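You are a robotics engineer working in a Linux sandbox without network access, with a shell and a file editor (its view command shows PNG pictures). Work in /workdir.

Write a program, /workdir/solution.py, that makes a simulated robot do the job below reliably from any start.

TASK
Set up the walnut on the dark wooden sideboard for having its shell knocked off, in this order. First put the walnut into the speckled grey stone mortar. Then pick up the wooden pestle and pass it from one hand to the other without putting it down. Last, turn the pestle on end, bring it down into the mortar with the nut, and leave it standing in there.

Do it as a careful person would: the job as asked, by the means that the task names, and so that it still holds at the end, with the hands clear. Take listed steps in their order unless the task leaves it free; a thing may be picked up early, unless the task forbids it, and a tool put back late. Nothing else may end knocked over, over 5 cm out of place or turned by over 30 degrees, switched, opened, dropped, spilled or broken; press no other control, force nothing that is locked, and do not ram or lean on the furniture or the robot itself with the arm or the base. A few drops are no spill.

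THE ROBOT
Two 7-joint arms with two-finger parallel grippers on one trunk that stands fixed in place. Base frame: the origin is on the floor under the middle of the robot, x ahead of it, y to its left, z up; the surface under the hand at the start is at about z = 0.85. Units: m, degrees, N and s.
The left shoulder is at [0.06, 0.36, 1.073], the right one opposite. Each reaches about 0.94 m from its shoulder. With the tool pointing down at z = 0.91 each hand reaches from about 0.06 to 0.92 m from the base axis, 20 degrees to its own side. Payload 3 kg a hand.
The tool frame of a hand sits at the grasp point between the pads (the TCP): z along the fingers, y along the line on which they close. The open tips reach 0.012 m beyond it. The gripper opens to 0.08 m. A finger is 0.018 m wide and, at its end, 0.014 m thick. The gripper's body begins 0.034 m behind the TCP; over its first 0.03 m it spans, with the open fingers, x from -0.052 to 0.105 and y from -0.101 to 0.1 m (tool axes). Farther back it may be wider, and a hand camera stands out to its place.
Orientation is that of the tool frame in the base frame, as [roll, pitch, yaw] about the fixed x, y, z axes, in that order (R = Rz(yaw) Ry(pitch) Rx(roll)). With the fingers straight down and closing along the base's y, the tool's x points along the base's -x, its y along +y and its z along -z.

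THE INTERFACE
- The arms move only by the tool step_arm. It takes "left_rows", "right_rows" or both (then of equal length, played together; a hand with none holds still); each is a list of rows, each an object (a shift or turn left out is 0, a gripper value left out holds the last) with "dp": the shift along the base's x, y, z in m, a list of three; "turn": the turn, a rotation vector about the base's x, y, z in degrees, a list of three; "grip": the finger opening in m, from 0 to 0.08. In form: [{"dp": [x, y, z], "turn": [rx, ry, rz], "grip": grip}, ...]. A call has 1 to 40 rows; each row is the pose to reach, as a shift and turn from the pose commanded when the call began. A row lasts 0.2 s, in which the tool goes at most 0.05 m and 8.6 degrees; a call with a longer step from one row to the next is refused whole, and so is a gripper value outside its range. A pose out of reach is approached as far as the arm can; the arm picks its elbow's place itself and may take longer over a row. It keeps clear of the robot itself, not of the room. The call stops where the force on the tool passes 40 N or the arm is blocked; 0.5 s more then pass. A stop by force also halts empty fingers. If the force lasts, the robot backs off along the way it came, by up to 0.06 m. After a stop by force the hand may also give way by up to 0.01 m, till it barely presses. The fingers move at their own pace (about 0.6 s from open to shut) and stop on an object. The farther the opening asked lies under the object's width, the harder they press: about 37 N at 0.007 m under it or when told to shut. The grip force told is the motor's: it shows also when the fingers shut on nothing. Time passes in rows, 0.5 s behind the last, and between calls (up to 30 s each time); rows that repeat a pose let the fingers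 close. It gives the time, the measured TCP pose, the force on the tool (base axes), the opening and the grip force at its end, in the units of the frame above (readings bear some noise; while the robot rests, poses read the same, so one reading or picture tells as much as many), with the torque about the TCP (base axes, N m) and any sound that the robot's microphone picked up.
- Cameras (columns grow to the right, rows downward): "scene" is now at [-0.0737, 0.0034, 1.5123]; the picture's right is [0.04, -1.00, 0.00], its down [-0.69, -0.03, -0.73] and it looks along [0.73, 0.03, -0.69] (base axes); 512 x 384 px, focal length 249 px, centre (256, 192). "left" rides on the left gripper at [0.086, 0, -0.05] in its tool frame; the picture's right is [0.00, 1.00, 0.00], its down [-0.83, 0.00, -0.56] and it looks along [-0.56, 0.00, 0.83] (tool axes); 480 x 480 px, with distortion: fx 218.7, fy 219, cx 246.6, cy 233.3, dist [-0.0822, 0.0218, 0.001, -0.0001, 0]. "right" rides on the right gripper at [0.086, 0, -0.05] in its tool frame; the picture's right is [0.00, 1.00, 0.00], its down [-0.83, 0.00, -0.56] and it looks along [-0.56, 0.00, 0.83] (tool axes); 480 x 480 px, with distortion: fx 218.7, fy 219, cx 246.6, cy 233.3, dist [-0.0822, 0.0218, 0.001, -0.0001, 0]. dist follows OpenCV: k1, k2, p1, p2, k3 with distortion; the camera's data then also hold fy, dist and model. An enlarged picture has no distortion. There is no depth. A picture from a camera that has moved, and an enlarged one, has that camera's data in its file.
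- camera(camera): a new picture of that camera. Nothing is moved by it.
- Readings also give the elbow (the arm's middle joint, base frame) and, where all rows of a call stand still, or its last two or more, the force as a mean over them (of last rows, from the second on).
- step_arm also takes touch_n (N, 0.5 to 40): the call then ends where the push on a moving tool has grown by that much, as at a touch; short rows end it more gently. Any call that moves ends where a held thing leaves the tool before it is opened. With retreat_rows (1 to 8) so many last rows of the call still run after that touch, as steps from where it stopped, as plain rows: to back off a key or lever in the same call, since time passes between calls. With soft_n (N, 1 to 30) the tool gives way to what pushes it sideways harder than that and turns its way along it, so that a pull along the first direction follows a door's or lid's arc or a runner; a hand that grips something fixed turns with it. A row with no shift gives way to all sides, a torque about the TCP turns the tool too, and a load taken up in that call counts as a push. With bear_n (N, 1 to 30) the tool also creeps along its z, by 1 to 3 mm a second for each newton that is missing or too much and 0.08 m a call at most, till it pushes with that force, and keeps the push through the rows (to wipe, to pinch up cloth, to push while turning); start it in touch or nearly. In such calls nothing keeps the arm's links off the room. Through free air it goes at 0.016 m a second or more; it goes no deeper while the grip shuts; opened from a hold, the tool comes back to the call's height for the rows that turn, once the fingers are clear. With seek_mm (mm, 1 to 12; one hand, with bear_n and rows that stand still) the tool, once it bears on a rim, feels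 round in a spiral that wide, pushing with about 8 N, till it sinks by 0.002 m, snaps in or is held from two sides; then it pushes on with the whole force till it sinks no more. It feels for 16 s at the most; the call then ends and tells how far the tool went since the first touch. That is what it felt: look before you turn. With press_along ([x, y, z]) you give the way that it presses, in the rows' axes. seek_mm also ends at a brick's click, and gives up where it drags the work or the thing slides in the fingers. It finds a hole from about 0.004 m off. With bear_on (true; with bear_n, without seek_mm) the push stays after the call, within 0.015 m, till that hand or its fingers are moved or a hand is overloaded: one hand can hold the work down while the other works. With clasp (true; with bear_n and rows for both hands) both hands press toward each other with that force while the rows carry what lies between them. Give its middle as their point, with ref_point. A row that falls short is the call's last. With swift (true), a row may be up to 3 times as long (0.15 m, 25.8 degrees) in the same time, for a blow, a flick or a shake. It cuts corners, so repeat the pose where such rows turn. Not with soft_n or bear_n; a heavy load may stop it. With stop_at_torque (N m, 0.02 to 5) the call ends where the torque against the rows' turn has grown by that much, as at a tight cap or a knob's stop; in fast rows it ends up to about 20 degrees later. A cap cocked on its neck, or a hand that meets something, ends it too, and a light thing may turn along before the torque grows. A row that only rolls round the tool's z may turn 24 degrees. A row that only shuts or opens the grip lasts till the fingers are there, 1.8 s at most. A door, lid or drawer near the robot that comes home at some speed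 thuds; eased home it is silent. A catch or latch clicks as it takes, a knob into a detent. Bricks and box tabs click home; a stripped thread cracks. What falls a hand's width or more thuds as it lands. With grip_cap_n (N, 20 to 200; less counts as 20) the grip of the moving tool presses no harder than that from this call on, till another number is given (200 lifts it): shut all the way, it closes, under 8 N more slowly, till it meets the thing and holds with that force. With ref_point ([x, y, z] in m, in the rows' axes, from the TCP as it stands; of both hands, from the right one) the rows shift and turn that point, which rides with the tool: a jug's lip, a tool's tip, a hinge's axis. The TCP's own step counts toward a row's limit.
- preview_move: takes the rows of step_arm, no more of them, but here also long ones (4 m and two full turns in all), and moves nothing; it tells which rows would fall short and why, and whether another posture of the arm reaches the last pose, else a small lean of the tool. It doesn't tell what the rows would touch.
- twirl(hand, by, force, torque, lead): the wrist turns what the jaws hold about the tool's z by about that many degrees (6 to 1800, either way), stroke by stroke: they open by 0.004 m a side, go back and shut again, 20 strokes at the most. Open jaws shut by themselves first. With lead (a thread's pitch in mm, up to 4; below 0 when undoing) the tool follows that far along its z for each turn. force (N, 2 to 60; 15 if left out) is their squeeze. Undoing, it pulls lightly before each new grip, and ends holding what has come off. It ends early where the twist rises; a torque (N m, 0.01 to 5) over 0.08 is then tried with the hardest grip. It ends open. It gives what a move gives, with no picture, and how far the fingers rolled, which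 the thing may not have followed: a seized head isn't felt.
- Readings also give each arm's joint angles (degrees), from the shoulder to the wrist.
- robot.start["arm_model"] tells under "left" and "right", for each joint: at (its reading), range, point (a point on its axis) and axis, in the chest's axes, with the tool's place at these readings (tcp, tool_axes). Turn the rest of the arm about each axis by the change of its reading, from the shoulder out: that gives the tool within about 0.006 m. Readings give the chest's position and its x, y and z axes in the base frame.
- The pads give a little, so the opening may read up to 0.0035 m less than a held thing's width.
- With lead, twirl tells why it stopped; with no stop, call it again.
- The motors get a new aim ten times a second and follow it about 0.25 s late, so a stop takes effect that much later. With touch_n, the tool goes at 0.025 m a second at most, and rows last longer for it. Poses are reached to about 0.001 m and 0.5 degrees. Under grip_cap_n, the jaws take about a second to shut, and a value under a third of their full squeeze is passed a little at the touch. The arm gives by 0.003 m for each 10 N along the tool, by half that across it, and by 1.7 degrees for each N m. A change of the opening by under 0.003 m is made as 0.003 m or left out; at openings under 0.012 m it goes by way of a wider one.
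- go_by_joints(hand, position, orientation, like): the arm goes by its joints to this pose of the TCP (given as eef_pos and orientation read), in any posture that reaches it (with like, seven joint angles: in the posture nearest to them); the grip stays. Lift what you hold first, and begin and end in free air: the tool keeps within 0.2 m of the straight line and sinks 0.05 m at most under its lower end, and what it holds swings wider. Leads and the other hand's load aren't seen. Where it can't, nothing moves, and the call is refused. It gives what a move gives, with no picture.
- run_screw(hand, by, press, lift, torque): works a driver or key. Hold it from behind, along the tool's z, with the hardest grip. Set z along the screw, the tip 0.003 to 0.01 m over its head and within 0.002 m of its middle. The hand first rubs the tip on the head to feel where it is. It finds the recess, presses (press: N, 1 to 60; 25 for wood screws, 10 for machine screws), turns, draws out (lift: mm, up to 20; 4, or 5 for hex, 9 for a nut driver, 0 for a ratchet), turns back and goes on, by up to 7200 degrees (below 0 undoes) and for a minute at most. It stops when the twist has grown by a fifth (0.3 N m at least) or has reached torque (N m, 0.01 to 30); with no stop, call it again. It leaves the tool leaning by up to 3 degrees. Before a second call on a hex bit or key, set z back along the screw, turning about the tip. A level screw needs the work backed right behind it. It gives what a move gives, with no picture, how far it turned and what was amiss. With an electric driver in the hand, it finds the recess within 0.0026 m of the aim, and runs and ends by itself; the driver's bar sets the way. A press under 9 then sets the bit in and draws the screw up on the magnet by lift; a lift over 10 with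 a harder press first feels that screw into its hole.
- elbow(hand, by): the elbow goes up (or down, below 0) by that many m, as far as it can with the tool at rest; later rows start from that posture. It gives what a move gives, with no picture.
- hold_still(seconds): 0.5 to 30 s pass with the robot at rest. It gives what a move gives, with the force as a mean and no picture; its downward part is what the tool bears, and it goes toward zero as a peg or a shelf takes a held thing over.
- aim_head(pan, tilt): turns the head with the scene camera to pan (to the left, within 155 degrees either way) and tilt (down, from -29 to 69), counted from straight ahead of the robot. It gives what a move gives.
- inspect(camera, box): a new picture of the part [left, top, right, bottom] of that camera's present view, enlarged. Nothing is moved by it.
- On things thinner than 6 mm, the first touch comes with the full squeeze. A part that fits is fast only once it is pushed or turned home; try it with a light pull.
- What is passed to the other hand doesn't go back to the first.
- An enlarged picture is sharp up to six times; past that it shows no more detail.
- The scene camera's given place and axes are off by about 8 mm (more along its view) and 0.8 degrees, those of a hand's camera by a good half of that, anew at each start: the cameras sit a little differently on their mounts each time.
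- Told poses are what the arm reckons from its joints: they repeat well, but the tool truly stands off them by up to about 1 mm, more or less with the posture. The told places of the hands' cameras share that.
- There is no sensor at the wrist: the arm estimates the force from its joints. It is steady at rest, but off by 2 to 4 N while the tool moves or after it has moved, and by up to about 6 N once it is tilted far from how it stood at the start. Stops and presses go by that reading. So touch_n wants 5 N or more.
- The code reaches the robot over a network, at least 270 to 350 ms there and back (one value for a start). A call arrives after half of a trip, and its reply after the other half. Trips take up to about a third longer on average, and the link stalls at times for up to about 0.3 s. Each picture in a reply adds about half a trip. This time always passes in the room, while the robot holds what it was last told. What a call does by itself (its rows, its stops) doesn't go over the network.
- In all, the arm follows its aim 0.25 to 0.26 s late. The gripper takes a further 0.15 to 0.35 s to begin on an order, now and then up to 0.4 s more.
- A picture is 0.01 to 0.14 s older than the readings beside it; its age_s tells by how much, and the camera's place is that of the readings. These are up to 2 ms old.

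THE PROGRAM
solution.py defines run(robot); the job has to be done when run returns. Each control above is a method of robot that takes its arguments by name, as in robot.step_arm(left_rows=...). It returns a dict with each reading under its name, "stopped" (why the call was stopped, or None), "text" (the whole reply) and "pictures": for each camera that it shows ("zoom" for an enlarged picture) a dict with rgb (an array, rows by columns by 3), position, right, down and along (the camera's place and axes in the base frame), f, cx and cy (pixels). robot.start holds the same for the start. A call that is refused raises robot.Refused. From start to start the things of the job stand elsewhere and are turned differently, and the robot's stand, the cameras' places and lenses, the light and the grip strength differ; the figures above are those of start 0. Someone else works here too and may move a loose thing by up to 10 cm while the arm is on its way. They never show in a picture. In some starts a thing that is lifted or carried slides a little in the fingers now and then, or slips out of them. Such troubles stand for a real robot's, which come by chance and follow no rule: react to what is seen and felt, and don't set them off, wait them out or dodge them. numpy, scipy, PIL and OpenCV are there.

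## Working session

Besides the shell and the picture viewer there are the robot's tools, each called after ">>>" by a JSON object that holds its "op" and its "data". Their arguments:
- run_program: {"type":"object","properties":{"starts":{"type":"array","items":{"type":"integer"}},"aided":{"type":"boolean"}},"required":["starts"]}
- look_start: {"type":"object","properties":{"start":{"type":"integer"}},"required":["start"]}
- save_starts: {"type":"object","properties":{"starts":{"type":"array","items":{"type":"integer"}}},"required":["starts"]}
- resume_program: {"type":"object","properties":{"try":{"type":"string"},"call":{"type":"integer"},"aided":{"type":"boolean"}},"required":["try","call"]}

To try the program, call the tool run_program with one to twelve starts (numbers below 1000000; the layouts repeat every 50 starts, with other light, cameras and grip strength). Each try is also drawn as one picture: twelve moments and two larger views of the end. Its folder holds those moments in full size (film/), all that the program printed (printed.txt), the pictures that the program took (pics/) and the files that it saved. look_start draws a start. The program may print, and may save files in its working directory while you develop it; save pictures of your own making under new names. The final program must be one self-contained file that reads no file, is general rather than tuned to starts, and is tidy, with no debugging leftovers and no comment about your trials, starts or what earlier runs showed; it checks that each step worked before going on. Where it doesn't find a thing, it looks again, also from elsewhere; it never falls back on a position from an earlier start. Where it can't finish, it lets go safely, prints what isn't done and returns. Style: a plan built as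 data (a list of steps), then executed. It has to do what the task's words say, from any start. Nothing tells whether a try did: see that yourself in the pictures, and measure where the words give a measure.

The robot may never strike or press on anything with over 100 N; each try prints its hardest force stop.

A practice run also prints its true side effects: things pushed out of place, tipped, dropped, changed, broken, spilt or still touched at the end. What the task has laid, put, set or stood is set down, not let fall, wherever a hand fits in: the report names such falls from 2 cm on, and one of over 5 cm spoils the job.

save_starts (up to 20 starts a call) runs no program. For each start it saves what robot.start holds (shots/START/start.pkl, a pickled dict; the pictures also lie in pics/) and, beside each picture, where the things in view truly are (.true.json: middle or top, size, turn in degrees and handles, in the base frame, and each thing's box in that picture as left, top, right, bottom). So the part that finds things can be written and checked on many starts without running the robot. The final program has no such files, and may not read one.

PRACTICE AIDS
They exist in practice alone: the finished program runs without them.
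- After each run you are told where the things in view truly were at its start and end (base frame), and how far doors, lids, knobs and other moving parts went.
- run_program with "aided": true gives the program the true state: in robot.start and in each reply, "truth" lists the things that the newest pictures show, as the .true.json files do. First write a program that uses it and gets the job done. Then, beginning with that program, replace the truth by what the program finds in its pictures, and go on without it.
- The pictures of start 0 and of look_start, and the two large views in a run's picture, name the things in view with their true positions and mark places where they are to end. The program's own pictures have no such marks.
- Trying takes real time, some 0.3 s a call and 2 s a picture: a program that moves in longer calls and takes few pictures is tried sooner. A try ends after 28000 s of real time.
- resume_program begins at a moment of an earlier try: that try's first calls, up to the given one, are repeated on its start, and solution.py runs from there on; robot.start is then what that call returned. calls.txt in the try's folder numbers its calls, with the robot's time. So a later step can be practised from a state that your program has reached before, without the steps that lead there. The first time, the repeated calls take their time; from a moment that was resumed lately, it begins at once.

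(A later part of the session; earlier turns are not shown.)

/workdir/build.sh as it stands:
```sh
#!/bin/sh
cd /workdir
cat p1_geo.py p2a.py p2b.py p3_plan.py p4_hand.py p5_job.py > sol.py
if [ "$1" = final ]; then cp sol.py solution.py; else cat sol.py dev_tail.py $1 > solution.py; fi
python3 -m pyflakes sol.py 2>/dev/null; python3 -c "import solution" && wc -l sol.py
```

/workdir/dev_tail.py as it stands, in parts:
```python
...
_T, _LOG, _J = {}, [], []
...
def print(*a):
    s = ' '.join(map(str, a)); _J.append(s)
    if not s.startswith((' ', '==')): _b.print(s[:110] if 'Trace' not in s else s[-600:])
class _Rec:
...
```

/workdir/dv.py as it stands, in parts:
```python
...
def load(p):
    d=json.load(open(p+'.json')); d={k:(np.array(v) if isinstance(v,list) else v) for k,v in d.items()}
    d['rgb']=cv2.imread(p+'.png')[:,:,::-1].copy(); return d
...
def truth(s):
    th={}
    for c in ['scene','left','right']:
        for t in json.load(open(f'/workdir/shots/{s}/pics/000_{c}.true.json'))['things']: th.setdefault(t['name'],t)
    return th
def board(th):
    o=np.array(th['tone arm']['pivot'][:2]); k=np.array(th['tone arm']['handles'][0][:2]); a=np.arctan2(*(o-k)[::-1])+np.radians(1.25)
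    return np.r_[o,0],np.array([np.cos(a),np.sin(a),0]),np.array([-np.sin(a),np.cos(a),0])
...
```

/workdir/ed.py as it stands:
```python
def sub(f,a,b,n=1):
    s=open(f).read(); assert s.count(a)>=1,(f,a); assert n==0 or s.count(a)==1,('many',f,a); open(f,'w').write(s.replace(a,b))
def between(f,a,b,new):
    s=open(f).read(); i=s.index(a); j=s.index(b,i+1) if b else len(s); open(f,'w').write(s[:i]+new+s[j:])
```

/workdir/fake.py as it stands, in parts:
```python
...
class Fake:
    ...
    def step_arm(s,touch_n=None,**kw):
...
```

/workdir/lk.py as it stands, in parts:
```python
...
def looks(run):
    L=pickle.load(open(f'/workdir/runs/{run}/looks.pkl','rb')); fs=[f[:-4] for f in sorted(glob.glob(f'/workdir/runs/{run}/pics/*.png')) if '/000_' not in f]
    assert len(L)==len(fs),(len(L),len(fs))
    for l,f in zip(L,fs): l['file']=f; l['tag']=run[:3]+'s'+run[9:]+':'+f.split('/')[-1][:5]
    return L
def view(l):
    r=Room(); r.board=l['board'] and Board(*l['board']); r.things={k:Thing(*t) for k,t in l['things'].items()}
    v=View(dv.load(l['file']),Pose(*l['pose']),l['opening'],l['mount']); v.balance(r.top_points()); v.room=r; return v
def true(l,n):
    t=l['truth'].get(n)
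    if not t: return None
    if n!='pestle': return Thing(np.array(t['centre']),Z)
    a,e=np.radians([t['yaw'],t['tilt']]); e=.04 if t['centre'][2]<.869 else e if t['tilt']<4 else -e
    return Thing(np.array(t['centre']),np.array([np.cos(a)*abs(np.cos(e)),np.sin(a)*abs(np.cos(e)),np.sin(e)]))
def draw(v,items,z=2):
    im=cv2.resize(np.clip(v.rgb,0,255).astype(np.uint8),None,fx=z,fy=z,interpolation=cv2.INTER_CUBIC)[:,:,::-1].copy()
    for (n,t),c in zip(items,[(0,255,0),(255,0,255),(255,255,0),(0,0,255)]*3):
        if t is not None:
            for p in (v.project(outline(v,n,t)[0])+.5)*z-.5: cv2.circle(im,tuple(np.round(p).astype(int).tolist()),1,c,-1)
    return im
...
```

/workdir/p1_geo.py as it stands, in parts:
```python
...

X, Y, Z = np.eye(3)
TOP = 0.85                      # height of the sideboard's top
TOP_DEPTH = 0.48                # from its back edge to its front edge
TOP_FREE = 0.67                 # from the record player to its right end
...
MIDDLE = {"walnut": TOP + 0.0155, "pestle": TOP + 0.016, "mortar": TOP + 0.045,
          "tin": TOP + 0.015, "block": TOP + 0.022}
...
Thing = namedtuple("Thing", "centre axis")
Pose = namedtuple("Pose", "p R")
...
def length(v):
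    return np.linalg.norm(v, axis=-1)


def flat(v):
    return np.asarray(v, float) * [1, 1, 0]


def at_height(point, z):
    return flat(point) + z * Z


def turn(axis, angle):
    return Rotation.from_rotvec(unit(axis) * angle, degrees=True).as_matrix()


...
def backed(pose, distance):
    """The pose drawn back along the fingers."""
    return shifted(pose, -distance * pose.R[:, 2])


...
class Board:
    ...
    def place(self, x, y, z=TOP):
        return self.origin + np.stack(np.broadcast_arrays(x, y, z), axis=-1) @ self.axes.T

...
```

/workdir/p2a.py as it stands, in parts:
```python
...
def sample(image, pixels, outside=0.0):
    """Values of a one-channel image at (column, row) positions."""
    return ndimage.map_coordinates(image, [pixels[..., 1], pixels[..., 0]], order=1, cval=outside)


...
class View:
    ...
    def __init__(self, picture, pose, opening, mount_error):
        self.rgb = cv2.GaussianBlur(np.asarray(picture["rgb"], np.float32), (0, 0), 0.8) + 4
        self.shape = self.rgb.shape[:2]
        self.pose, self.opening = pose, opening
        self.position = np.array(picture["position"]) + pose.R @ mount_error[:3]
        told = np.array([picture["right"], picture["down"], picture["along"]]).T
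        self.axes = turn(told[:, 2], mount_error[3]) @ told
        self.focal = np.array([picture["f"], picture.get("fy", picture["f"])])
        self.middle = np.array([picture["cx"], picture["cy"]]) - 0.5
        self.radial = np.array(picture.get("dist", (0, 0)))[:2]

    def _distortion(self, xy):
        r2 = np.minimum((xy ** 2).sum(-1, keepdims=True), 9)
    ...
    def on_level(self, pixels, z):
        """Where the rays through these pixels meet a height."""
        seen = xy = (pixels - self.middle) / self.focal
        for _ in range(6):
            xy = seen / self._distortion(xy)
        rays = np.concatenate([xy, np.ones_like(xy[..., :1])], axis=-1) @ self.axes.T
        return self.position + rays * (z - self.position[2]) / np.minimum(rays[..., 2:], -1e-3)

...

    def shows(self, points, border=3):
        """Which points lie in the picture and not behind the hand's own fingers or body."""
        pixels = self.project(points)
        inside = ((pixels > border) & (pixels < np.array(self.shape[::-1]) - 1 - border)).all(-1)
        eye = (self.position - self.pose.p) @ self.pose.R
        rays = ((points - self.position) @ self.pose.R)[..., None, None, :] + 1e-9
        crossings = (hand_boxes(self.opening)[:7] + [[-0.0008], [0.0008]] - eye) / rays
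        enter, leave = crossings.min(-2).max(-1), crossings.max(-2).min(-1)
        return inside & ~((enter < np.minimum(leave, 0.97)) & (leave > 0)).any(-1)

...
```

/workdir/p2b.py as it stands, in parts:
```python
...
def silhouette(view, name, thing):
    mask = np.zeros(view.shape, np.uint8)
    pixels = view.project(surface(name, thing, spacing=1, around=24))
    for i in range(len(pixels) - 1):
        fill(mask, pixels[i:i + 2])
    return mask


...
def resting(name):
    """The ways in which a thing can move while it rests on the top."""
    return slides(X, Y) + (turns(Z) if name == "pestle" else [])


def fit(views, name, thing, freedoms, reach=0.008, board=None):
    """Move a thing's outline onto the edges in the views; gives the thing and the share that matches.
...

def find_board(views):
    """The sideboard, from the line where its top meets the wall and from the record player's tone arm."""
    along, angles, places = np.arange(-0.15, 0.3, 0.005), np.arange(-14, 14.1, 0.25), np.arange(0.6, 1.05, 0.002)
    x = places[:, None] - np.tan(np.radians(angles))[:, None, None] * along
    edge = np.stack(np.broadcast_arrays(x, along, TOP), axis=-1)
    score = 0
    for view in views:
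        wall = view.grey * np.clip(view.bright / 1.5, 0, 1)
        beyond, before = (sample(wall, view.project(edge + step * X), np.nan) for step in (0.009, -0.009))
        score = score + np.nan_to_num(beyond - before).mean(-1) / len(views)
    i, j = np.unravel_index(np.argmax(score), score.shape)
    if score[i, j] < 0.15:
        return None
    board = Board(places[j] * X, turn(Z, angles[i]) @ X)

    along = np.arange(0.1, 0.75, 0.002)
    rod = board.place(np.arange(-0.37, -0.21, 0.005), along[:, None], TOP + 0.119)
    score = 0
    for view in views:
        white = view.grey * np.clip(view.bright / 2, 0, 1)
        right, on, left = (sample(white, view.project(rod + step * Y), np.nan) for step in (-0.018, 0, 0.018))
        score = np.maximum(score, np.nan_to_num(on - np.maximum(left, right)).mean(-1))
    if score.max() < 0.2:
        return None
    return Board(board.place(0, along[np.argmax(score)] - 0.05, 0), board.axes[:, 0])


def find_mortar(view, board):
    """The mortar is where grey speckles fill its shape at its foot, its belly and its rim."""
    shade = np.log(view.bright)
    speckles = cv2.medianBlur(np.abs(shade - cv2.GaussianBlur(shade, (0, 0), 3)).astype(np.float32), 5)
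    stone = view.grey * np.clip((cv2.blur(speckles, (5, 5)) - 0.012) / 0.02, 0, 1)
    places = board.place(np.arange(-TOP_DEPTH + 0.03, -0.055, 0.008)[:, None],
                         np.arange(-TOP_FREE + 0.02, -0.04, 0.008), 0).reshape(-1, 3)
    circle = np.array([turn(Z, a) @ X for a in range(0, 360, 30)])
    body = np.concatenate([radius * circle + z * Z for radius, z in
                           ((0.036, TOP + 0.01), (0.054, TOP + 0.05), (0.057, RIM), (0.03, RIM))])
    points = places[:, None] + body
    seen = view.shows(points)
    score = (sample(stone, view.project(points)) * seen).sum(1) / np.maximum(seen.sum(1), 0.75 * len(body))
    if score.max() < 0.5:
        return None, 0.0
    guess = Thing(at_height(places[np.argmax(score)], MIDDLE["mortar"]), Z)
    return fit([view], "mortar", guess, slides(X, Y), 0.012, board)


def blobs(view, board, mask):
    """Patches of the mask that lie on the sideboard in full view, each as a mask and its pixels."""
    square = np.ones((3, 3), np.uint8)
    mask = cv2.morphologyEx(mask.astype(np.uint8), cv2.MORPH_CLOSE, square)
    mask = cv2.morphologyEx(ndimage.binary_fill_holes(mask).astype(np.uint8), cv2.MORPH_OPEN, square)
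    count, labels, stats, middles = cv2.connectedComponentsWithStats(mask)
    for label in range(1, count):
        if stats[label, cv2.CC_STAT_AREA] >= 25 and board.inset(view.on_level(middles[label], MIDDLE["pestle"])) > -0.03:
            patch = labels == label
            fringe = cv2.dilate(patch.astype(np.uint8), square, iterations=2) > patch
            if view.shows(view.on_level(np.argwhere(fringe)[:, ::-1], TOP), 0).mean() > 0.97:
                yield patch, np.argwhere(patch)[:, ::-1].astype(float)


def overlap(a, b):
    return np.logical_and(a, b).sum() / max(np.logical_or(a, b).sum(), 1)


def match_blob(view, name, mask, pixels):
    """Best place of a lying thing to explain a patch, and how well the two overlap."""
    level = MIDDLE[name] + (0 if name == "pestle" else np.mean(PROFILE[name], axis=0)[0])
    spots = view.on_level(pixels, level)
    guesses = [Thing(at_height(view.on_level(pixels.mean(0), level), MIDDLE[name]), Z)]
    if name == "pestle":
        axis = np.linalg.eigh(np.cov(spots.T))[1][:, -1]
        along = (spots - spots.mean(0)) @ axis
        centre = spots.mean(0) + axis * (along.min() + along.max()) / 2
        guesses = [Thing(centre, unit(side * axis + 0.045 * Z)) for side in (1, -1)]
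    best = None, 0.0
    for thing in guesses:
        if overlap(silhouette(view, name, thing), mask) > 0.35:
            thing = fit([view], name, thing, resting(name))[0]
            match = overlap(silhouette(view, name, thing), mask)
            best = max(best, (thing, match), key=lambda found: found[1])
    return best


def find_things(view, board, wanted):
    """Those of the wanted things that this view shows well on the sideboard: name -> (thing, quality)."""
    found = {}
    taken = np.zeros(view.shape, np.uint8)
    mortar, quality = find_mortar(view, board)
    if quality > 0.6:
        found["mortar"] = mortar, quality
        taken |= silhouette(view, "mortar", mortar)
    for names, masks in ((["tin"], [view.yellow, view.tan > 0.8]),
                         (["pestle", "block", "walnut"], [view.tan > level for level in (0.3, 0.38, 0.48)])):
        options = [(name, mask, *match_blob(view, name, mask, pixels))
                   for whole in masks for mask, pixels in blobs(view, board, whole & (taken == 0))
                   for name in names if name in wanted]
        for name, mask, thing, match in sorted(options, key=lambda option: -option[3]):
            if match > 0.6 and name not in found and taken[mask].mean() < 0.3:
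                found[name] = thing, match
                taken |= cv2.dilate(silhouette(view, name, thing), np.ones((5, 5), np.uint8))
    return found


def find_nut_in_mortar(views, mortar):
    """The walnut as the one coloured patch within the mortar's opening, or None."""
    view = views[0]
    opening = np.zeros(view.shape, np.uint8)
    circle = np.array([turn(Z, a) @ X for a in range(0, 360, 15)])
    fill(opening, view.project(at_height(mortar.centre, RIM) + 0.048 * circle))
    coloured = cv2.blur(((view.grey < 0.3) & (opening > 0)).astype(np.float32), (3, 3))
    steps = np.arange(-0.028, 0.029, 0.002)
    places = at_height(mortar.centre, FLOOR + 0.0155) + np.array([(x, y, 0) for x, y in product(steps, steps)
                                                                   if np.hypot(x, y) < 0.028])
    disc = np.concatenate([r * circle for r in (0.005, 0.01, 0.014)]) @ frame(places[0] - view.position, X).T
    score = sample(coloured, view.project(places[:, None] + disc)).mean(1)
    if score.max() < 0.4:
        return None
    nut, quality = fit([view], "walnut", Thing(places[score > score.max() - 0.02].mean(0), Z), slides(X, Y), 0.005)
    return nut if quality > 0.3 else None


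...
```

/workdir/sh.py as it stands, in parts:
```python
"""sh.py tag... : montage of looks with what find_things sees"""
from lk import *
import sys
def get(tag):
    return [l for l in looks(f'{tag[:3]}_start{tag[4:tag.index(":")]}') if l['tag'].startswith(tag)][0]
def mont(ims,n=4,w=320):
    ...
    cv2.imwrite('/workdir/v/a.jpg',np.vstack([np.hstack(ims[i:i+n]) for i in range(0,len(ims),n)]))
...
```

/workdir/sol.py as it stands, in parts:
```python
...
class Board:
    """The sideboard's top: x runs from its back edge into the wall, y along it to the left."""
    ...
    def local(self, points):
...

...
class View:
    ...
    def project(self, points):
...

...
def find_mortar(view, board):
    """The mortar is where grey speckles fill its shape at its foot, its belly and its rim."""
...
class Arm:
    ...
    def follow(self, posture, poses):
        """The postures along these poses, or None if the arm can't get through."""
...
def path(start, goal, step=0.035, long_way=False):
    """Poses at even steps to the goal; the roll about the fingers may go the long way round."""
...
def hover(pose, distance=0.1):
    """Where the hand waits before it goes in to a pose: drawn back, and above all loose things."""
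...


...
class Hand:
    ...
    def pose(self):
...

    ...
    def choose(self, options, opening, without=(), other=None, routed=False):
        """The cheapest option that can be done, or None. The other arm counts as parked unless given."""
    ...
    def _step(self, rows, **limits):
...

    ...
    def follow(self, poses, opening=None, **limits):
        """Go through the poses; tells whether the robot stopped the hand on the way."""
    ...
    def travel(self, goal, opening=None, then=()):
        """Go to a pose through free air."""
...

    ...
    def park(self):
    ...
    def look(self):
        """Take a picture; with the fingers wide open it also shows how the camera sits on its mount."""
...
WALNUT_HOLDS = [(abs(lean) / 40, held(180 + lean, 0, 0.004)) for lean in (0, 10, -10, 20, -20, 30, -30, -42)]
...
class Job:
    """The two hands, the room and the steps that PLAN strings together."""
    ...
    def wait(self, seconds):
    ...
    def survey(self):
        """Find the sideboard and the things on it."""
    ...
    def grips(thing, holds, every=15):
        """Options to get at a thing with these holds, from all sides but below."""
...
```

```bash
cd /workdir && python3 - <<'E'
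from ed import *
sub('p2a.py','''        self.radial = np.array(picture.get("dist", (0, 0)))[:2]
''','''        self.radial = np.array(picture.get("dist", (0, 0)))[:2]
        self.covered = np.zeros(self.shape, np.uint8)       # by what the hand carries
''')
sub('p2a.py','''        return inside & ~((enter < np.minimum(leave, 0.97)) & (leave > 0)).any(-1)''',
'''        behind = ((enter < np.minimum(leave, 0.97)) & (leave > 0)).any(-1)
        return inside & ~behind & (sample(self.covered, pixels) == 0)''')
sub('p2a.py',"def shows(self, points, border=3):","def shows(self, points):")
sub('p2a.py',"inside = ((pixels > border) & (pixels < np.array(self.shape[::-1]) - 1 - border)).all(-1)","inside = ((pixels > 3) & (pixels < np.array(self.shape[::-1]) - 4)).all(-1)")
sub('p2a.py',"not behind the hand's own fingers or body.","not behind the hand or its load.")
sub('p2b.py',"- 0.012) / 0.02, 0, 1)","- 0.035) / 0.035, 0, 1)")
sub('p2b.py',"""            fringe = cv2.dilate(patch.astype(np.uint8), square, iterations=2) > patch
            if view.shows(view.on_level(np.argwhere(fringe)[:, ::-1], TOP), 0).mean() > 0.97:""",
"""            fringe = patch & ~ndimage.binary_erosion(patch)
            if view.shows(view.on_level(np.argwhere(fringe)[:, ::-1], TOP)).mean() > 0.96:""")
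sub('p2b.py',"""            thing = fit([view], name, thing, resting(name))[0]
            match = overlap(silhouette(view, name, thing), mask)
""","""            thing, edges = fit([view], name, thing, resting(name))
            match = overlap(silhouette(view, name, thing), mask) * (0.6 + 0.4 * edges)
""")
E
./build.sh; python3 t_vis.py
```

```text
1313 sol.py
130 looks 0.48
walnut good 36 near err med/max 1.0 6.4 q pct [71.4 73.4 85.7 89.6]
  rough ['010s2:011_l e6 q0.80 v1.0', '010s4:002_l e13 q0.90 v1.0']
  false []
  miss 0 []
pestle good 39 near err med/max 1.4 2.8 q pct [70.3 76.3 85.6 91.8]
  rough []
  false []
  miss 4 ['009s22:015_l v1.0', '009s22:017_l v1.0', '010s4:138_l v1.0', '010s4:141_l v1.0']
mortar good 68 near err med/max 1.2 6.7 q pct [63.6 75.5 87.4 97.3]
  rough ['010s4:051_l e10 q0.77 v1.0', '010s6:002_r e9 q0.98 v1.0', '010s7:015_l e7 q0.77 v0.7']
  false ['010s2:011_l e550 q0.68 v0.0', '010s6:077_l e367 q0.62 v1.0']
  miss 7 ['008s0:047_r v0.7', '010s2:004_r v1.0', '010s5:031_r v0.6', '010s7:008_l v0.8', '010s7:011_l v0.6', '010s9:033_r v1.0', '010s9:071_r v1.0']
tin good 31 near err med/max 1.3 1.4 q pct [60.8 63.2 74.3 80. ]
  false 0 miss 2
block good 14 near err med/max 3.7 3.7 q pct [60.  60.2 61.3 63.4]
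  false 2 miss 12
```

```bash
cd /workdir && cat > t1.py <<'E'
from sh import *
import sol
ims=[]
for tag in '010s2:004 010s7:008 010s9:033 010s7:011 010s5:031 010s6:077'.split():
    l=get(tag); l['board']=l['board'] or looks('010_start2')[-1]['board']; v=view(l); m,q=find_mortar(v,v.room.board); t=true(l,'mortar')
    print(tag,m and (m.centre-t.centre)*1000,round(q,2),round(fit([v],'mortar',t,resting('mortar'),.008,v.room.board)[1],2))
    if len(ims)<2: v.rgb=np.repeat(v.grey[...,None],3,2)*255; ims.append(draw(v,[('mortar',m)],1))
for tag in '010s4:138 010s4:141 009s22:015'.split():
    l=get(tag); v=view(l); ims.append(draw(v,[],1)); v.rgb=np.repeat(v.tan[...,None],3,2)*255; ims.append(draw(v,[],1))
mont(ims)
E
python3 t1.py
```

```text
010s2:004 [43.3 74.6  0. ] 0.26 0.8
010s7:008 [-6.  10.4  0. ] 0.55 0.86
010s9:033 [ 9.3 47.   0. ] 0.49 0.99
010s7:011 None 0.0 0.62
010s5:031 None 0.0 0.81
010s6:077 [  68.1 -360.8    0. ] 0.62 0.88
```

View /workdir/v/a.jpg

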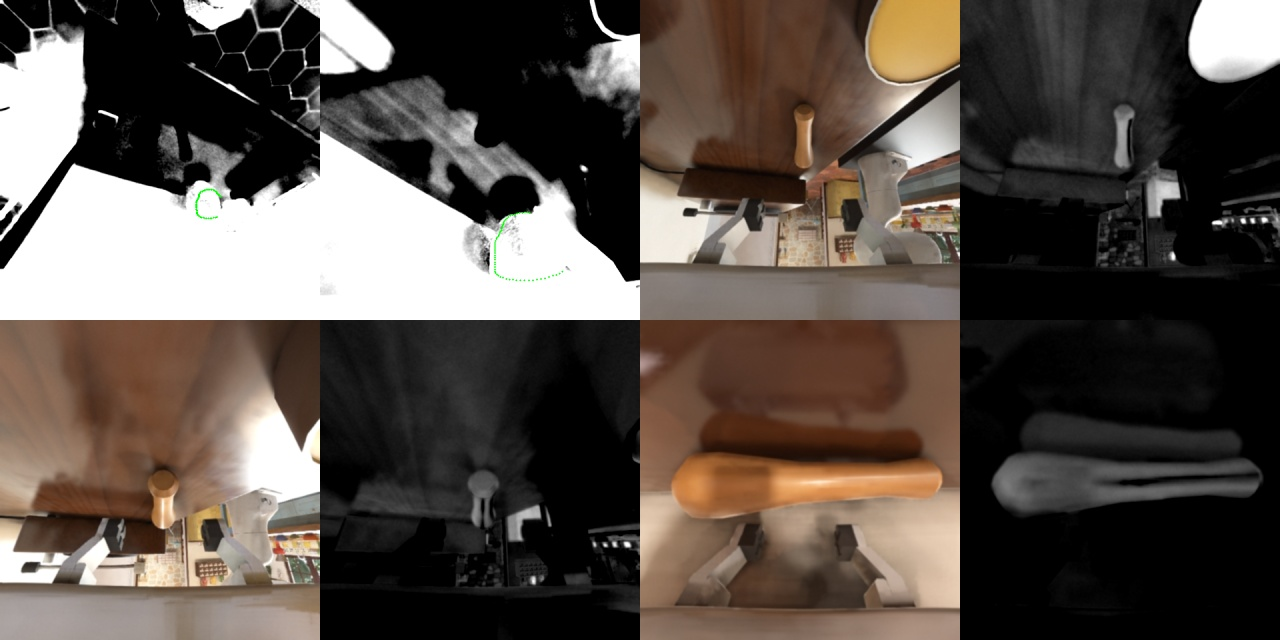

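```bash
cd /workdir && python3 - <<'E'
from ed import *
between('p2b.py','def find_mortar(','def blobs(','''def find_mortar(view, board):
    """The mortar is where grey speckles fill its shape and end round it; gives it and a quality."""
    shade = np.log(view.bright)
    speckles = cv2.medianBlur(np.abs(shade - cv2.GaussianBlur(shade, (0, 0), 3)).astype(np.float32), 5)
    stone = view.grey * np.clip((cv2.blur(speckles, (5, 5)) - 0.035) / 0.035, 0, 1)
    places = board.place(np.arange(-TOP_DEPTH + 0.03, -0.055, 0.008)[:, None],
                         np.arange(-TOP_FREE + 0.02, -0.04, 0.008), MIDDLE["mortar"]).reshape(-1, 1, 3)
    body = np.concatenate([radius * CIRCLE[::2] + z * Z for radius, z in
                           ((0.037, -0.035), (0.055, 0.005), (0.058, 0.045), (0.03, 0.045))])
    seen = view.shows(places + body)
    within, beyond = (sample(stone, view.project(places + size * body)) * seen for size in (1, 1.7))
    score = (within - 0.5 * beyond).sum(1) / np.maximum(seen.sum(1), 0.6 * len(body))
    best = None, 0.0
    for _ in range(3):
        if score.max() > 0.4:
            guess = Thing(places[np.argmax(score), 0], Z)
            mortar, edges = fit([view], "mortar", guess, resting("mortar"), 0.012, board)
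            best = better(best, (mortar, edges * min(1, score.max() / 0.6)))
            score[length(places[:, 0] - guess.centre) < 0.025] = 0
    return best


''')
sub('p2b.py','def overlap(a, b):','''def overlap(a, b):''')
sub('p2b.py','def find_board(views):','''def better(*finds):
    return max(finds, key=lambda find: find[1])


def find_board(views):''')
sub('p2b.py','best = max(best, (thing, match), key=lambda found: found[1])','best = better(best, (thing, match))')
sub('p2b.py','(0.3, 0.38, 0.48)','(0.2, 0.29, 0.38, 0.48)')
sub('p2b.py','''    circle = np.array([turn(Z, a) @ X for a in range(0, 360, 15)])
''','')
sub('p2b.py','0.048 * circle','0.048 * CIRCLE'); sub('p2b.py','r * circle for r','r * CIRCLE for r')
sub('p1_geo.py','X, Y, Z = np.eye(3)\n','X, Y, Z = np.eye(3)\nCIRCLE = np.array([(np.cos(a), np.sin(a), 0) for a in np.radians(np.arange(0, 360, 15))])\n')
sub('p2b.py','if match > 0.6 and name','if match > (0.62 if name in ("walnut", "pestle") else 0.5) and name')
E
./build.sh; python3 t_vis.py
```

```text
1320 sol.py
130 looks 0.61
walnut good 36 near err med/max 1.0 6.4 q pct [73.1 76.9 86.3 89.5]
  rough ['010s2:011_l e6 q0.81 v1.0', '010s4:002_l e13 q0.90 v1.0']
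  false ['010s5:044_l e438 q0.68 v0.0']
  miss 0 []
pestle good 40 near err med/max 1.4 2.8 q pct [74.5 76.7 86.9 91.6]
  rough []
  false []
  miss 3 ['009s22:017_l v1.0', '010s4:138_l v1.0', '010s4:141_l v1.0']
mortar good 73 near err med/max 1.2 6.7 q pct [62.7 66.8 80.2 87.5]
  rough ['010s4:051_l e10 q0.81 v1.0', '010s6:002_r e9 q0.98 v1.0', '010s7:015_l e7 q0.77 v0.7']
  false ['010s6:077_l e367 q0.64 v1.0']
  miss 2 ['010s7:011_l v0.6', '010s9:071_r v1.0']
tin good 31 near err med/max 1.3 1.4 q pct [60.8 63.2 74.3 80. ]
  false 0 miss 2
block good 22 near err med/max 3.7 6.9 q pct [50.1 53.7 60.1 62.9]
  false 4 miss 3
```

```bash
cd /workdir && cat > e1.py <<'E'
import numpy as np
def run(robot):
    g=lambda x:robot.step_arm(left_rows=[{'grip':x}])
    r=g(0); w=r['left_opening']; print(w,r['left_gripper_force'])
    for d in list(np.arange(-0.0012,0.0028,0.0003))*2:
        a=g(w+0.006); r=g(w-d); print('%.1f:%.1f,%.0f'%(d*1000,(r['left_opening']-w)*1000,r['left_gripper_force']),end=' ')
E
cp e1.py solution.py; grep -m1 -B1 " n1 " runs/010_start2/log.txt | cut -c1-80
```

```text
  10 t26 L n10 [ 728 -201  869] o60.1 F[-0.4 -0.1 -0.4] q[ 31  67  14  54  -6  3
  11 t28 L n1 [ 728 -202  869] o32.8 F[-0.5 -0.1 -0.6] q[ 32  66  14  55  -6  31
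```

>>> {"op": "resume_program", "data": {"try": "010_start2", "call": 10, "aided": true}}

```text
start 2: the program ran to its end; ended at 114 s after 57 calls; force stops 0; side effects: walnut is still touched; picture: runs/014_start2/film.png
truly, at the start (base frame, m): walnut middle [0.725, -0.198, 0.865], turned 113.0 degrees; mortar middle [0.802, 0.133, 0.895], turned 59.0 degrees; boxwood pestle middle [0.588, -0.046, 0.866], turned 35.0 degrees; tone arm middle [0.627, 0.344, 0.969], turned to 0.0 degrees (shut 0.0, open 48.0); record player knob middle [0.443, 0.367, 0.896], turned to 0.0 degrees (shut 0.0, open 90.0); felt polishing block middle [0.598, -0.287, 0.872], turned -94.0 degrees; record platter middle [0.637, 0.547, 0.945], turned to -0.0 degrees (shut 0.0, open 360.0); record player middle [0.634, 0.502, 0.904], turned -94.0 degrees; beeswax tin middle [0.617, -0.169, 0.865], turned -94.0 degrees
truly, at the end (base frame, m): walnut middle [0.725, -0.199, 0.866], turned 113.0 degrees; mortar middle [0.802, 0.133, 0.895], turned 59.0 degrees; boxwood pestle middle [0.588, -0.046, 0.866], turned 35.0 degrees; beeswax tin middle [0.617, -0.169, 0.865], turned -94.0 degrees; felt polishing block middle [0.598, -0.287, 0.872], turned -94.0 degrees; right sideboard drawer middle [0.572, -0.165, 0.722], slid to 0.0 (shut 0.0, open 0.316); middle sideboard drawer middle [0.6, 0.194, 0.722], slid to 0.0 (shut 0.0, open 0.316)
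truly, parts that move: tone arm turns from 0 (shut) to 48 (open) degrees: 0 at the start, 0 to 0 on the way, 0 at the end; record player knob turns from 0 (shut) to 90 (open) degrees: 0 at the start, 0 to 0 on the way, 0 at the end; record platter turns from 0 (shut) to 360 (open) degrees: -0 at the start, -0 to -0 on the way, -0 at the end; right sideboard drawer slides from 0 (shut) to 316 (open) mm: 0 at the start, 0 to 0 on the way, 0 at the end; middle sideboard drawer slides from 0 (shut) to 316 (open) mm: 0 at the start, 0 to 0 on the way, 0 at the end
0.0328 37.3
-1.2:1.0,0 -0.9:1.4,1 -0.6:1.0,3 -0.3:0.0,34 -0.0:0.0,35 0.3:0.3,18 0.6:0.3,17 0.9:0.3,16 1.2:0.3,18 1.5:0.3,17 1.8:0.3,17 2.1:0.3,17 2.4:0.3,18 2.7:0.3,18 -1.2:1.4,0 -0.9:1.4,0 -0.6:1.0,3 -0.3:0.0,35 -0.0:0.0,35 0.3:0.3,18 0.6:0.3,18 0.9:0.3,16 1.2:0.3,18 1.5:0.3,18 1.8:0.3,17 2.1:0.3,18 2.4:0.3,18 2.7:0.3,18
```

```bash
cd /workdir && cat > x2.py <<'E'


def run(robot):
    rec = _Rec(robot); job = Job(rec); job.survey(); h = job.hands['right']; h.other.park(); out = []
    def g(x): h._step([{'grip': x}]); return h.readings['right_gripper_force']
    try:
        for mode in MODES:
            job.wait(.5); h.look(); nut = Thing(np.array(_T['walnut']['centre']), Z); job.room.things['walnut'] = nut
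            grip = h.choose(list(job.grips(nut, WALNUT_HOLDS, 6)), 0.06, ['walnut'])
            h.travel(grip.poses[0], 0.06, grip.poses[1:]); h.follow(path(h.pose, backed(grip.poses[1], .04), .015)); h.look()
            if length(np.array(_T['walnut']['centre']) - nut.centre) > .004: h.follow(path(h.pose, grip.poses[0], .015)); MODES.append(mode); continue
            h.follow(path(h.pose, grip.poses[1], .01)); F0 = g(0); w = h.opening; tr = []
            if mode == 'pos': g(w + .006); tr.append(g(w - .001))
            else:
                lo, hi = w - .0002, w + .0016
                for _ in range(5):
                    g(w + .006); F = g((lo + hi) / 2); tr.append((round(((lo + hi) / 2 - w) * 1000, 2), F))
                    if F > 10: lo = (lo + hi) / 2 - .0001
                    elif F < 2: hi = (lo + hi) / 2 + .0001
                    else: break
            c = job.room.board.place(-.24, -.42, TOP + .13); t0 = h.readings['t']; R = h.pose.R; res = 'held'; offs = []
            for i, p in enumerate([grip.poses[0].p] + [c + .04 * Y * (-1) ** k for k in range(10)]):
                st = h.follow(path(h.pose, Pose(p, R), .012)); o = (np.array(_T['walnut']['centre']) - h.pose.p) * 1000
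                if st or length(o) > 30:
                    job.wait(1); h.look(); res = f"left at {h.readings['t'] - t0:.0f}s z{h.pose.p[2]:.2f} went {length(flat(np.array(_T['walnut']['centre']) - h.pose.p)) * 100:.0f}cm"; break
                if not offs or length(o - offs[-1]) > 1.5: offs.append(o)
            else:
                h.follow(path(h.pose, grip.poses[0], .02) + path(grip.poses[0], grip.poses[1], .015))
            g(.06); h.follow(path(h.pose, hover(h.pose), .02))
            _b.print(mode, F0, tr, res, [np.round(o).astype(int).tolist() for o in offs])
    except Exception: _b.print(_tb.format_exc()[-200:])
MODES = ['light', 'light', 'pos', 'light', 'pos']
E
./build.sh x2.py
```

```text
1320 sol.py
```

>>> {"op": "run_program", "data": {"starts": [9,4,6], "aided": true}}

```text
start 9: the program ran to its end; ended at 135 s after 74 calls; force stops 0; side effects: none; picture: runs/015_start9/film.png
truly, at the start (base frame, m): walnut middle [0.665, -0.289, 0.865], turned 112.0 degrees; mortar middle [0.808, 0.128, 0.895], turned 86.0 degrees; boxwood pestle middle [0.653, 0.119, 0.866], turned -149.0 degrees; tone arm middle [0.615, 0.383, 0.969], turned to 0.0 degrees (shut 0.0, open 48.0); record player knob middle [0.432, 0.406, 0.896], turned to 0.0 degrees (shut 0.0, open 90.0); record platter middle [0.626, 0.586, 0.945], turned to -0.0 degrees (shut 0.0, open 360.0); beeswax tin middle [0.404, -0.114, 0.865], turned -95.0 degrees; record player middle [0.623, 0.541, 0.904], turned -95.0 degrees; felt polishing block middle [0.385, -0.232, 0.872], turned -95.0 degrees; record player plug middle [0.892, 0.259, 0.97], turned -95.0 degrees; record player cord middle [0.859, 0.33, 0.87]
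truly, at the end (base frame, m): walnut middle [0.742, 0.129, 0.866], turned -6.0 degrees; mortar middle [0.808, 0.128, 0.895], turned 86.0 degrees; boxwood pestle middle [0.653, 0.119, 0.866], turned -148.0 degrees; beeswax tin middle [0.404, -0.114, 0.865], turned -95.0 degrees; record player knob middle [0.432, 0.406, 0.896], turned to 0.0 degrees (shut 0.0, open 90.0); record platter middle [0.626, 0.586, 0.945], turned to -0.0 degrees (shut 0.0, open 360.0); tone arm middle [0.615, 0.383, 0.969], turned to 0.0 degrees (shut 0.0, open 48.0); record player middle [0.623, 0.541, 0.904], turned -95.0 degrees; felt polishing block middle [0.385, -0.232, 0.872], turned -95.0 degrees; right sideboard drawer middle [0.56, -0.127, 0.722], slid to 0.0 (shut 0.0, open 0.316)
truly, parts that move: tone arm turns from 0 (shut) to 48 (open) degrees: 0 at the start, 0 to 0 on the way, 0 at the end; record player knob turns from 0 (shut) to 90 (open) degrees: 0 at the start, 0 to 0 on the way, 0 at the end; record platter turns from 0 (shut) to 360 (open) degrees: -0 at the start, -0 to -0 on the way, -0 at the end; right sideboard drawer slides from 0 (shut) to 316 (open) mm: 0 at the start, 0 to 0 on the way, 0 at the end; middle sideboard drawer slides from 0 (shut) to 316 (open) mm: 0 at the start, 0 to 0 on the way, 0 at the end
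light 21.1 [(0.7, 0.1), (0.3, 1.0), (0.1, 0.1), (0.0, 0.0), (-0.05, 1.9)] left at 10s z0.98 went 7cm [[0, 0, -3]]
light 20.9 [(0.7, 0.1), (0.3, 1.5), (0.1, 0.1), (0.0, 20.4), (0.05, 0.9)] left at 20s z0.98 went 20cm [[0, 0, -3]]
pos 20.5 [3.5] left at 8s z0.98 went 21cm [[3, 0, -3]]
   h.travel(grip.poses[0], 0.06, grip.poses[1:]); h.follow(path(h.pose, backed(grip.poses[1], .04), .015)); h.look()
             ^^^^^^^^^^
AttributeError: 'NoneType' object has no attribute 'poses'

start 4: the program ran to its end; ended at 274 s after 133 calls; force stops 0; side effects: walnut was dropped, not set down; walnut was let fall 9 cm into its place; picture: runs/015_start4/film.png
truly, at the start (base frame, m): walnut middle [0.765, -0.274, 0.865], turned -122.0 degrees; mortar middle [0.68, -0.02, 0.895], turned -96.0 degrees; boxwood pestle middle [0.415, 0.076, 0.866], turned -3.0 degrees; mortar top [0.68, -0.02, 0.874], turned -96.0 degrees; record player plug middle [0.83, 0.271, 0.97], turned -92.0 degrees; tone arm middle [0.548, 0.382, 0.969], turned to 0.0 degrees (shut 0.0, open 48.0); felt polishing block middle [0.394, -0.201, 0.872], turned -92.0 degrees; record player cord middle [0.794, 0.339, 0.87]; beeswax tin middle [0.408, -0.081, 0.865], turned -92.0 degrees; record player knob middle [0.363, 0.395, 0.896], turned to 0.0 degrees (shut 0.0, open 90.0)
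truly, at the end (base frame, m): walnut middle [0.56, -0.053, 0.866], turned -78.0 degrees; mortar middle [0.68, -0.02, 0.895], turned -96.0 degrees; boxwood pestle middle [0.415, 0.076, 0.866], turned -3.0 degrees; beeswax tin middle [0.408, -0.081, 0.865], turned -92.0 degrees; felt polishing block middle [0.394, -0.201, 0.872], turned -92.0 degrees; record platter middle [0.549, 0.585, 0.945], turned to -0.0 degrees (shut 0.0, open 360.0); tone arm middle [0.548, 0.382, 0.969], turned to 0.0 degrees (shut 0.0, open 48.0); right sideboard drawer middle [0.517, -0.13, 0.722], slid to 0.0 (shut 0.0, open 0.316); record player middle [0.548, 0.54, 0.904], turned -92.0 degrees; record player knob middle [0.363, 0.395, 0.896], turned to 0.0 degrees (shut 0.0, open 90.0); middle sideboard drawer middle [0.529, 0.23, 0.722], slid to 0.0 (shut 0.0, open 0.316)
truly, parts that move: tone arm turns from 0 (shut) to 48 (open) degrees: 0 at the start, 0 to 0 on the way, 0 at the end; record player knob turns from 0 (shut) to 90 (open) degrees: 0 at the start, 0 to 0 on the way, 0 at the end; record platter turns from 0 (shut) to 360 (open) degrees: -0 at the start, -0 to -0 on the way, -0 at the end; left sideboard drawer slides from 0 (shut) to 316 (open) mm: -0 at the start, -0 to -0 on the way, -0 at the end; right sideboard drawer slides from 0 (shut) to 316 (open) mm: 0 at the start, 0 to 0 on the way, 0 at the end; middle sideboard drawer slides from 0 (shut) to 316 (open) mm: 0 at the start, 0 to 0 on the way, 0 at the end
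light 39.1 [(0.7, 36.5), (1.1, 1.3), (0.9, 0.4), (0.8, 0.1), (0.75, 2.9)] left at 13s z0.98 went 21cm [[2, 1, -3]]
light 38.8 [(0.7, 11.8), (1.1, 0.5), (0.9, 2.3)] held [[0, 0, -5]]
pos 39.4 [18.0] left at 26s z0.98 went 0cm [[-1, 0, -4]]
light 38.6 [(0.7, 35.8), (1.1, 1.2), (0.9, 0.3), (0.8, 0.3), (0.75, 3.1)] held [[2, 1, -4]]
pos 39.2 [17.8] held [[0, 1, -5]]

start 6: the program ran to its end; ended at 237 s after 117 calls; force stops 0; side effects: walnut was dropped, not set down; walnut was let fall 10 cm into its place; picture: runs/015_start6/film.png
truly, at the start (base frame, m): walnut middle [0.634, -0.226, 0.865], turned -31.0 degrees; mortar middle [0.695, 0.045, 0.895], turned -56.0 degrees; boxwood pestle middle [0.55, 0.256, 0.866], turned -48.0 degrees; tone arm middle [0.624, 0.422, 0.969], turned to 0.0 degrees (shut 0.0, open 48.0); record player knob middle [0.44, 0.444, 0.896], turned to 0.0 degrees (shut 0.0, open 90.0); record player plug middle [0.901, 0.298, 0.97], turned -94.0 degrees; felt polishing block middle [0.445, -0.145, 0.872], turned -94.0 degrees; record player middle [0.631, 0.58, 0.904], turned -94.0 degrees; record platter middle [0.634, 0.624, 0.945], turned to -0.0 degrees (shut 0.0, open 360.0); record player cord middle [0.867, 0.369, 0.87]; beeswax tin middle [0.464, -0.027, 0.865], turned -94.0 degrees; middle sideboard drawer middle [0.598, 0.271, 0.722], slid to 0.0 (shut 0.0, open 0.316)
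truly, at the end (base frame, m): walnut middle [0.666, -0.059, 0.866], turned 144.0 degrees; mortar middle [0.695, 0.045, 0.895], turned -56.0 degrees; boxwood pestle middle [0.55, 0.256, 0.866], turned -48.0 degrees; mortar top [0.695, 0.045, 0.874], turned -56.0 degrees; felt polishing block middle [0.445, -0.145, 0.872], turned -94.0 degrees; beeswax tin middle [0.464, -0.027, 0.865], turned -94.0 degrees; record player knob middle [0.44, 0.444, 0.896], turned to 0.0 degrees (shut 0.0, open 90.0); right sideboard drawer middle [0.57, -0.088, 0.722], slid to 0.0 (shut 0.0, open 0.316); tone arm middle [0.624, 0.422, 0.969], turned to 0.0 degrees (shut 0.0, open 48.0); record platter middle [0.634, 0.624, 0.945], turned to -0.0 degrees (shut 0.0, open 360.0); record player middle [0.631, 0.58, 0.904], turned -94.0 degrees
truly, parts that move: tone arm turns from 0 (shut) to 48 (open) degrees: 0 at the start, 0 to 0 on the way, 0 at the end; record player knob turns from 0 (shut) to 90 (open) degrees: 0 at the start, 0 to 0 on the way, 0 at the end; record platter turns from 0 (shut) to 360 (open) degrees: -0 at the start, -0 to -0 on the way, -0 at the end; middle sideboard drawer slides from 0 (shut) to 316 (open) mm: 0 at the start, 0 to 0 on the way, 0 at the end; right sideboard drawer slides from 0 (shut) to 316 (open) mm: 0 at the start, 0 to 0 on the way, 0 at the end
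light 30.0 [(0.7, 0.2), (0.3, 28.3), (0.5, 2.5)] left at 18s z0.98 went 6cm [[1, -1, -3], [0, 0, -4]]
light 29.9 [(0.7, 14.3), (1.1, 8.6)] held [[1, 2, -2]]
pos 29.9 [17.3] held [[2, 2, -2]]
light 29.7 [(0.7, 14.9), (1.1, 0.6), (0.9, 2.2)] left at 5s z0.99 went 6cm []
pos 29.7 [17.9] held [[2, 3, -3]]
```

```bash
cd /workdir
python3 - <<'E'
from ed import *
between('x2.py',"F0 = g(0); w","            c = job","F0 = g(0 if mode[0] == 's' else .028); tr = h.opening; H = .045 if mode[1] == 'l' else .13\n")
sub('x2.py',"TOP + .13)","TOP + H)")
sub('x2.py',"[grip.poses[0].p] + [c","[at_height(h.pose.p, TOP + H)] + [c")
sub('x2.py',"place(-.24, -.42,","place(-.22, -.44,")
sub('x2.py',"MODES = ['light', 'light', 'pos', 'light', 'pos']","MODES = 'pl pl pl pl ph ph ph sl sl sl'.split()")
sub('x2.py',"h.follow(path(h.pose, grip.poses[0], .02) + path(grip.poses[0], grip.poses[1], .015))","h.follow(path(h.pose, Pose(at_height(h.pose.p, .871), R), .015))")
E
./build.sh x2.py
```

```text
1320 sol.py
```

>>> {"op": "run_program", "data": {"starts": [9], "aided": true}}

```text
start 9: the program ran to its end; ended at 359 s after 202 calls; force stops 0; side effects: none; picture: runs/016_start9/film.png
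truly, at the start (base frame, m): walnut middle [0.665, -0.289, 0.865], turned 112.0 degrees; mortar middle [0.808, 0.128, 0.895], turned 86.0 degrees; boxwood pestle middle [0.653, 0.119, 0.866], turned -149.0 degrees; tone arm middle [0.615, 0.383, 0.969], turned to 0.0 degrees (shut 0.0, open 48.0); record player knob middle [0.432, 0.406, 0.896], turned to 0.0 degrees (shut 0.0, open 90.0); record platter middle [0.626, 0.586, 0.945], turned to -0.0 degrees (shut 0.0, open 360.0); beeswax tin middle [0.404, -0.114, 0.865], turned -95.0 degrees; record player middle [0.623, 0.541, 0.904], turned -95.0 degrees; felt polishing block middle [0.385, -0.232, 0.872], turned -95.0 degrees; record player plug middle [0.892, 0.259, 0.97], turned -95.0 degrees; record player cord middle [0.859, 0.33, 0.87]
truly, at the end (base frame, m): walnut middle [0.643, -0.106, 0.866], turned -90.0 degrees; mortar middle [0.808, 0.128, 0.895], turned 86.0 degrees; boxwood pestle middle [0.653, 0.119, 0.866], turned -149.0 degrees; beeswax tin middle [0.404, -0.114, 0.865], turned -95.0 degrees; record player knob middle [0.432, 0.406, 0.896], turned to 0.0 degrees (shut 0.0, open 90.0); right sideboard drawer middle [0.56, -0.127, 0.722], slid to 0.0 (shut 0.0, open 0.316); record platter middle [0.626, 0.586, 0.945], turned to -0.0 degrees (shut 0.0, open 360.0); tone arm middle [0.615, 0.383, 0.969], turned to 0.0 degrees (shut 0.0, open 48.0); felt polishing block middle [0.385, -0.232, 0.872], turned -95.0 degrees; record player middle [0.623, 0.541, 0.904], turned -95.0 degrees; record player plug middle [0.892, 0.259, 0.97], turned -95.0 degrees; middle sideboard drawer middle [0.589, 0.233, 0.722], slid to 0.0 (shut 0.0, open 0.316)
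truly, parts that move: tone arm turns from 0 (shut) to 48 (open) degrees: 0 at the start, 0 to 0 on the way, 0 at the end; record player knob turns from 0 (shut) to 90 (open) degrees: 0 at the start, 0 to 0 on the way, 0 at the end; record platter turns from 0 (shut) to 360 (open) degrees: -0 at the start, -0 to -0 on the way, -0 at the end; right sideboard drawer slides from 0 (shut) to 316 (open) mm: 0 at the start, 0 to 0 on the way, 0 at the end; middle sideboard drawer slides from 0 (shut) to 316 (open) mm: 0 at the start, 0 to 0 on the way, 0 at the end
pl 19.9 0.0319 left at 14s z0.90 went 0cm [[-1, 0, -3]]
pl 20.5 0.0319 held [[0, 0, -4]]
pl 20.1 0.0319 left at 19s z0.89 went 3cm [[0, 0, -6]]
ph 20.8 0.0319 left at 22s z0.98 went 1cm [[-1, 0, -13]]
ph 20.9 0.0319 left at 25s z0.98 went 2cm [[0, 0, -7], [1, 0, -9]]
ph 20.1 0.0331 left at 9s z0.98 went 9cm [[0, 0, -5]]
sl 20.4 0.0327 left at 16s z0.90 went 1cm [[0, 1, -4]]
sl 21.1 0.0319 left at 23s z0.90 went 0cm [[0, 0, -4]]
sl 21.3 0.0319 held [[1, 0, -4]]
pl 20.3 0.0319 left at 22s z0.90 went 1cm [[0, 0, -9]]
```

```bash
cd /workdir
cat > t1.py <<'E'
import dv,numpy as np
from sol import *
np.set_printoptions(precision=0,suppress=True)
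im=np.full((5*150,6*210,3),255,np.uint8)
for s in range(30):
    th=dv.truth(s); o,ex,ey=dv.board(th); b=Board(o+.177*ex-.05*ey,ex)
    def px(p): l=b.local(np.array(p)); return (int(s%6*210+5-l[1]*290),int(s//6*150+4-l[0]*290))
    cv2.rectangle(im,px(b.place(0,0)),px(b.place(-.48,-.67)),(0,0,0),1); cv2.putText(im,str(s),px(b.place(-.46,-.01)),0,.45,(0,0,0))
    for n,r,c in(('mortar',.065,(120,120,120)),('walnut',.017,(0,0,255)),('beeswax tin',.043,(0,200,230)),('felt polishing block',.03,(0,150,0))):
        if n in th: cv2.circle(im,px(th[n]['centre']),int(r*290),c,-1)
    t=th['boxwood pestle']; a=turn(Z,t['yaw'])@X; cv2.line(im,px(t['centre']-.065*a),px(t['centre']+.06*a),(200,80,0),6); cv2.circle(im,px(t['centre']+.056*a),6,(200,80,0),-1)
cv2.imwrite('v/a.png',im)
E
python3 t1.py
```

```text
(no output)
```

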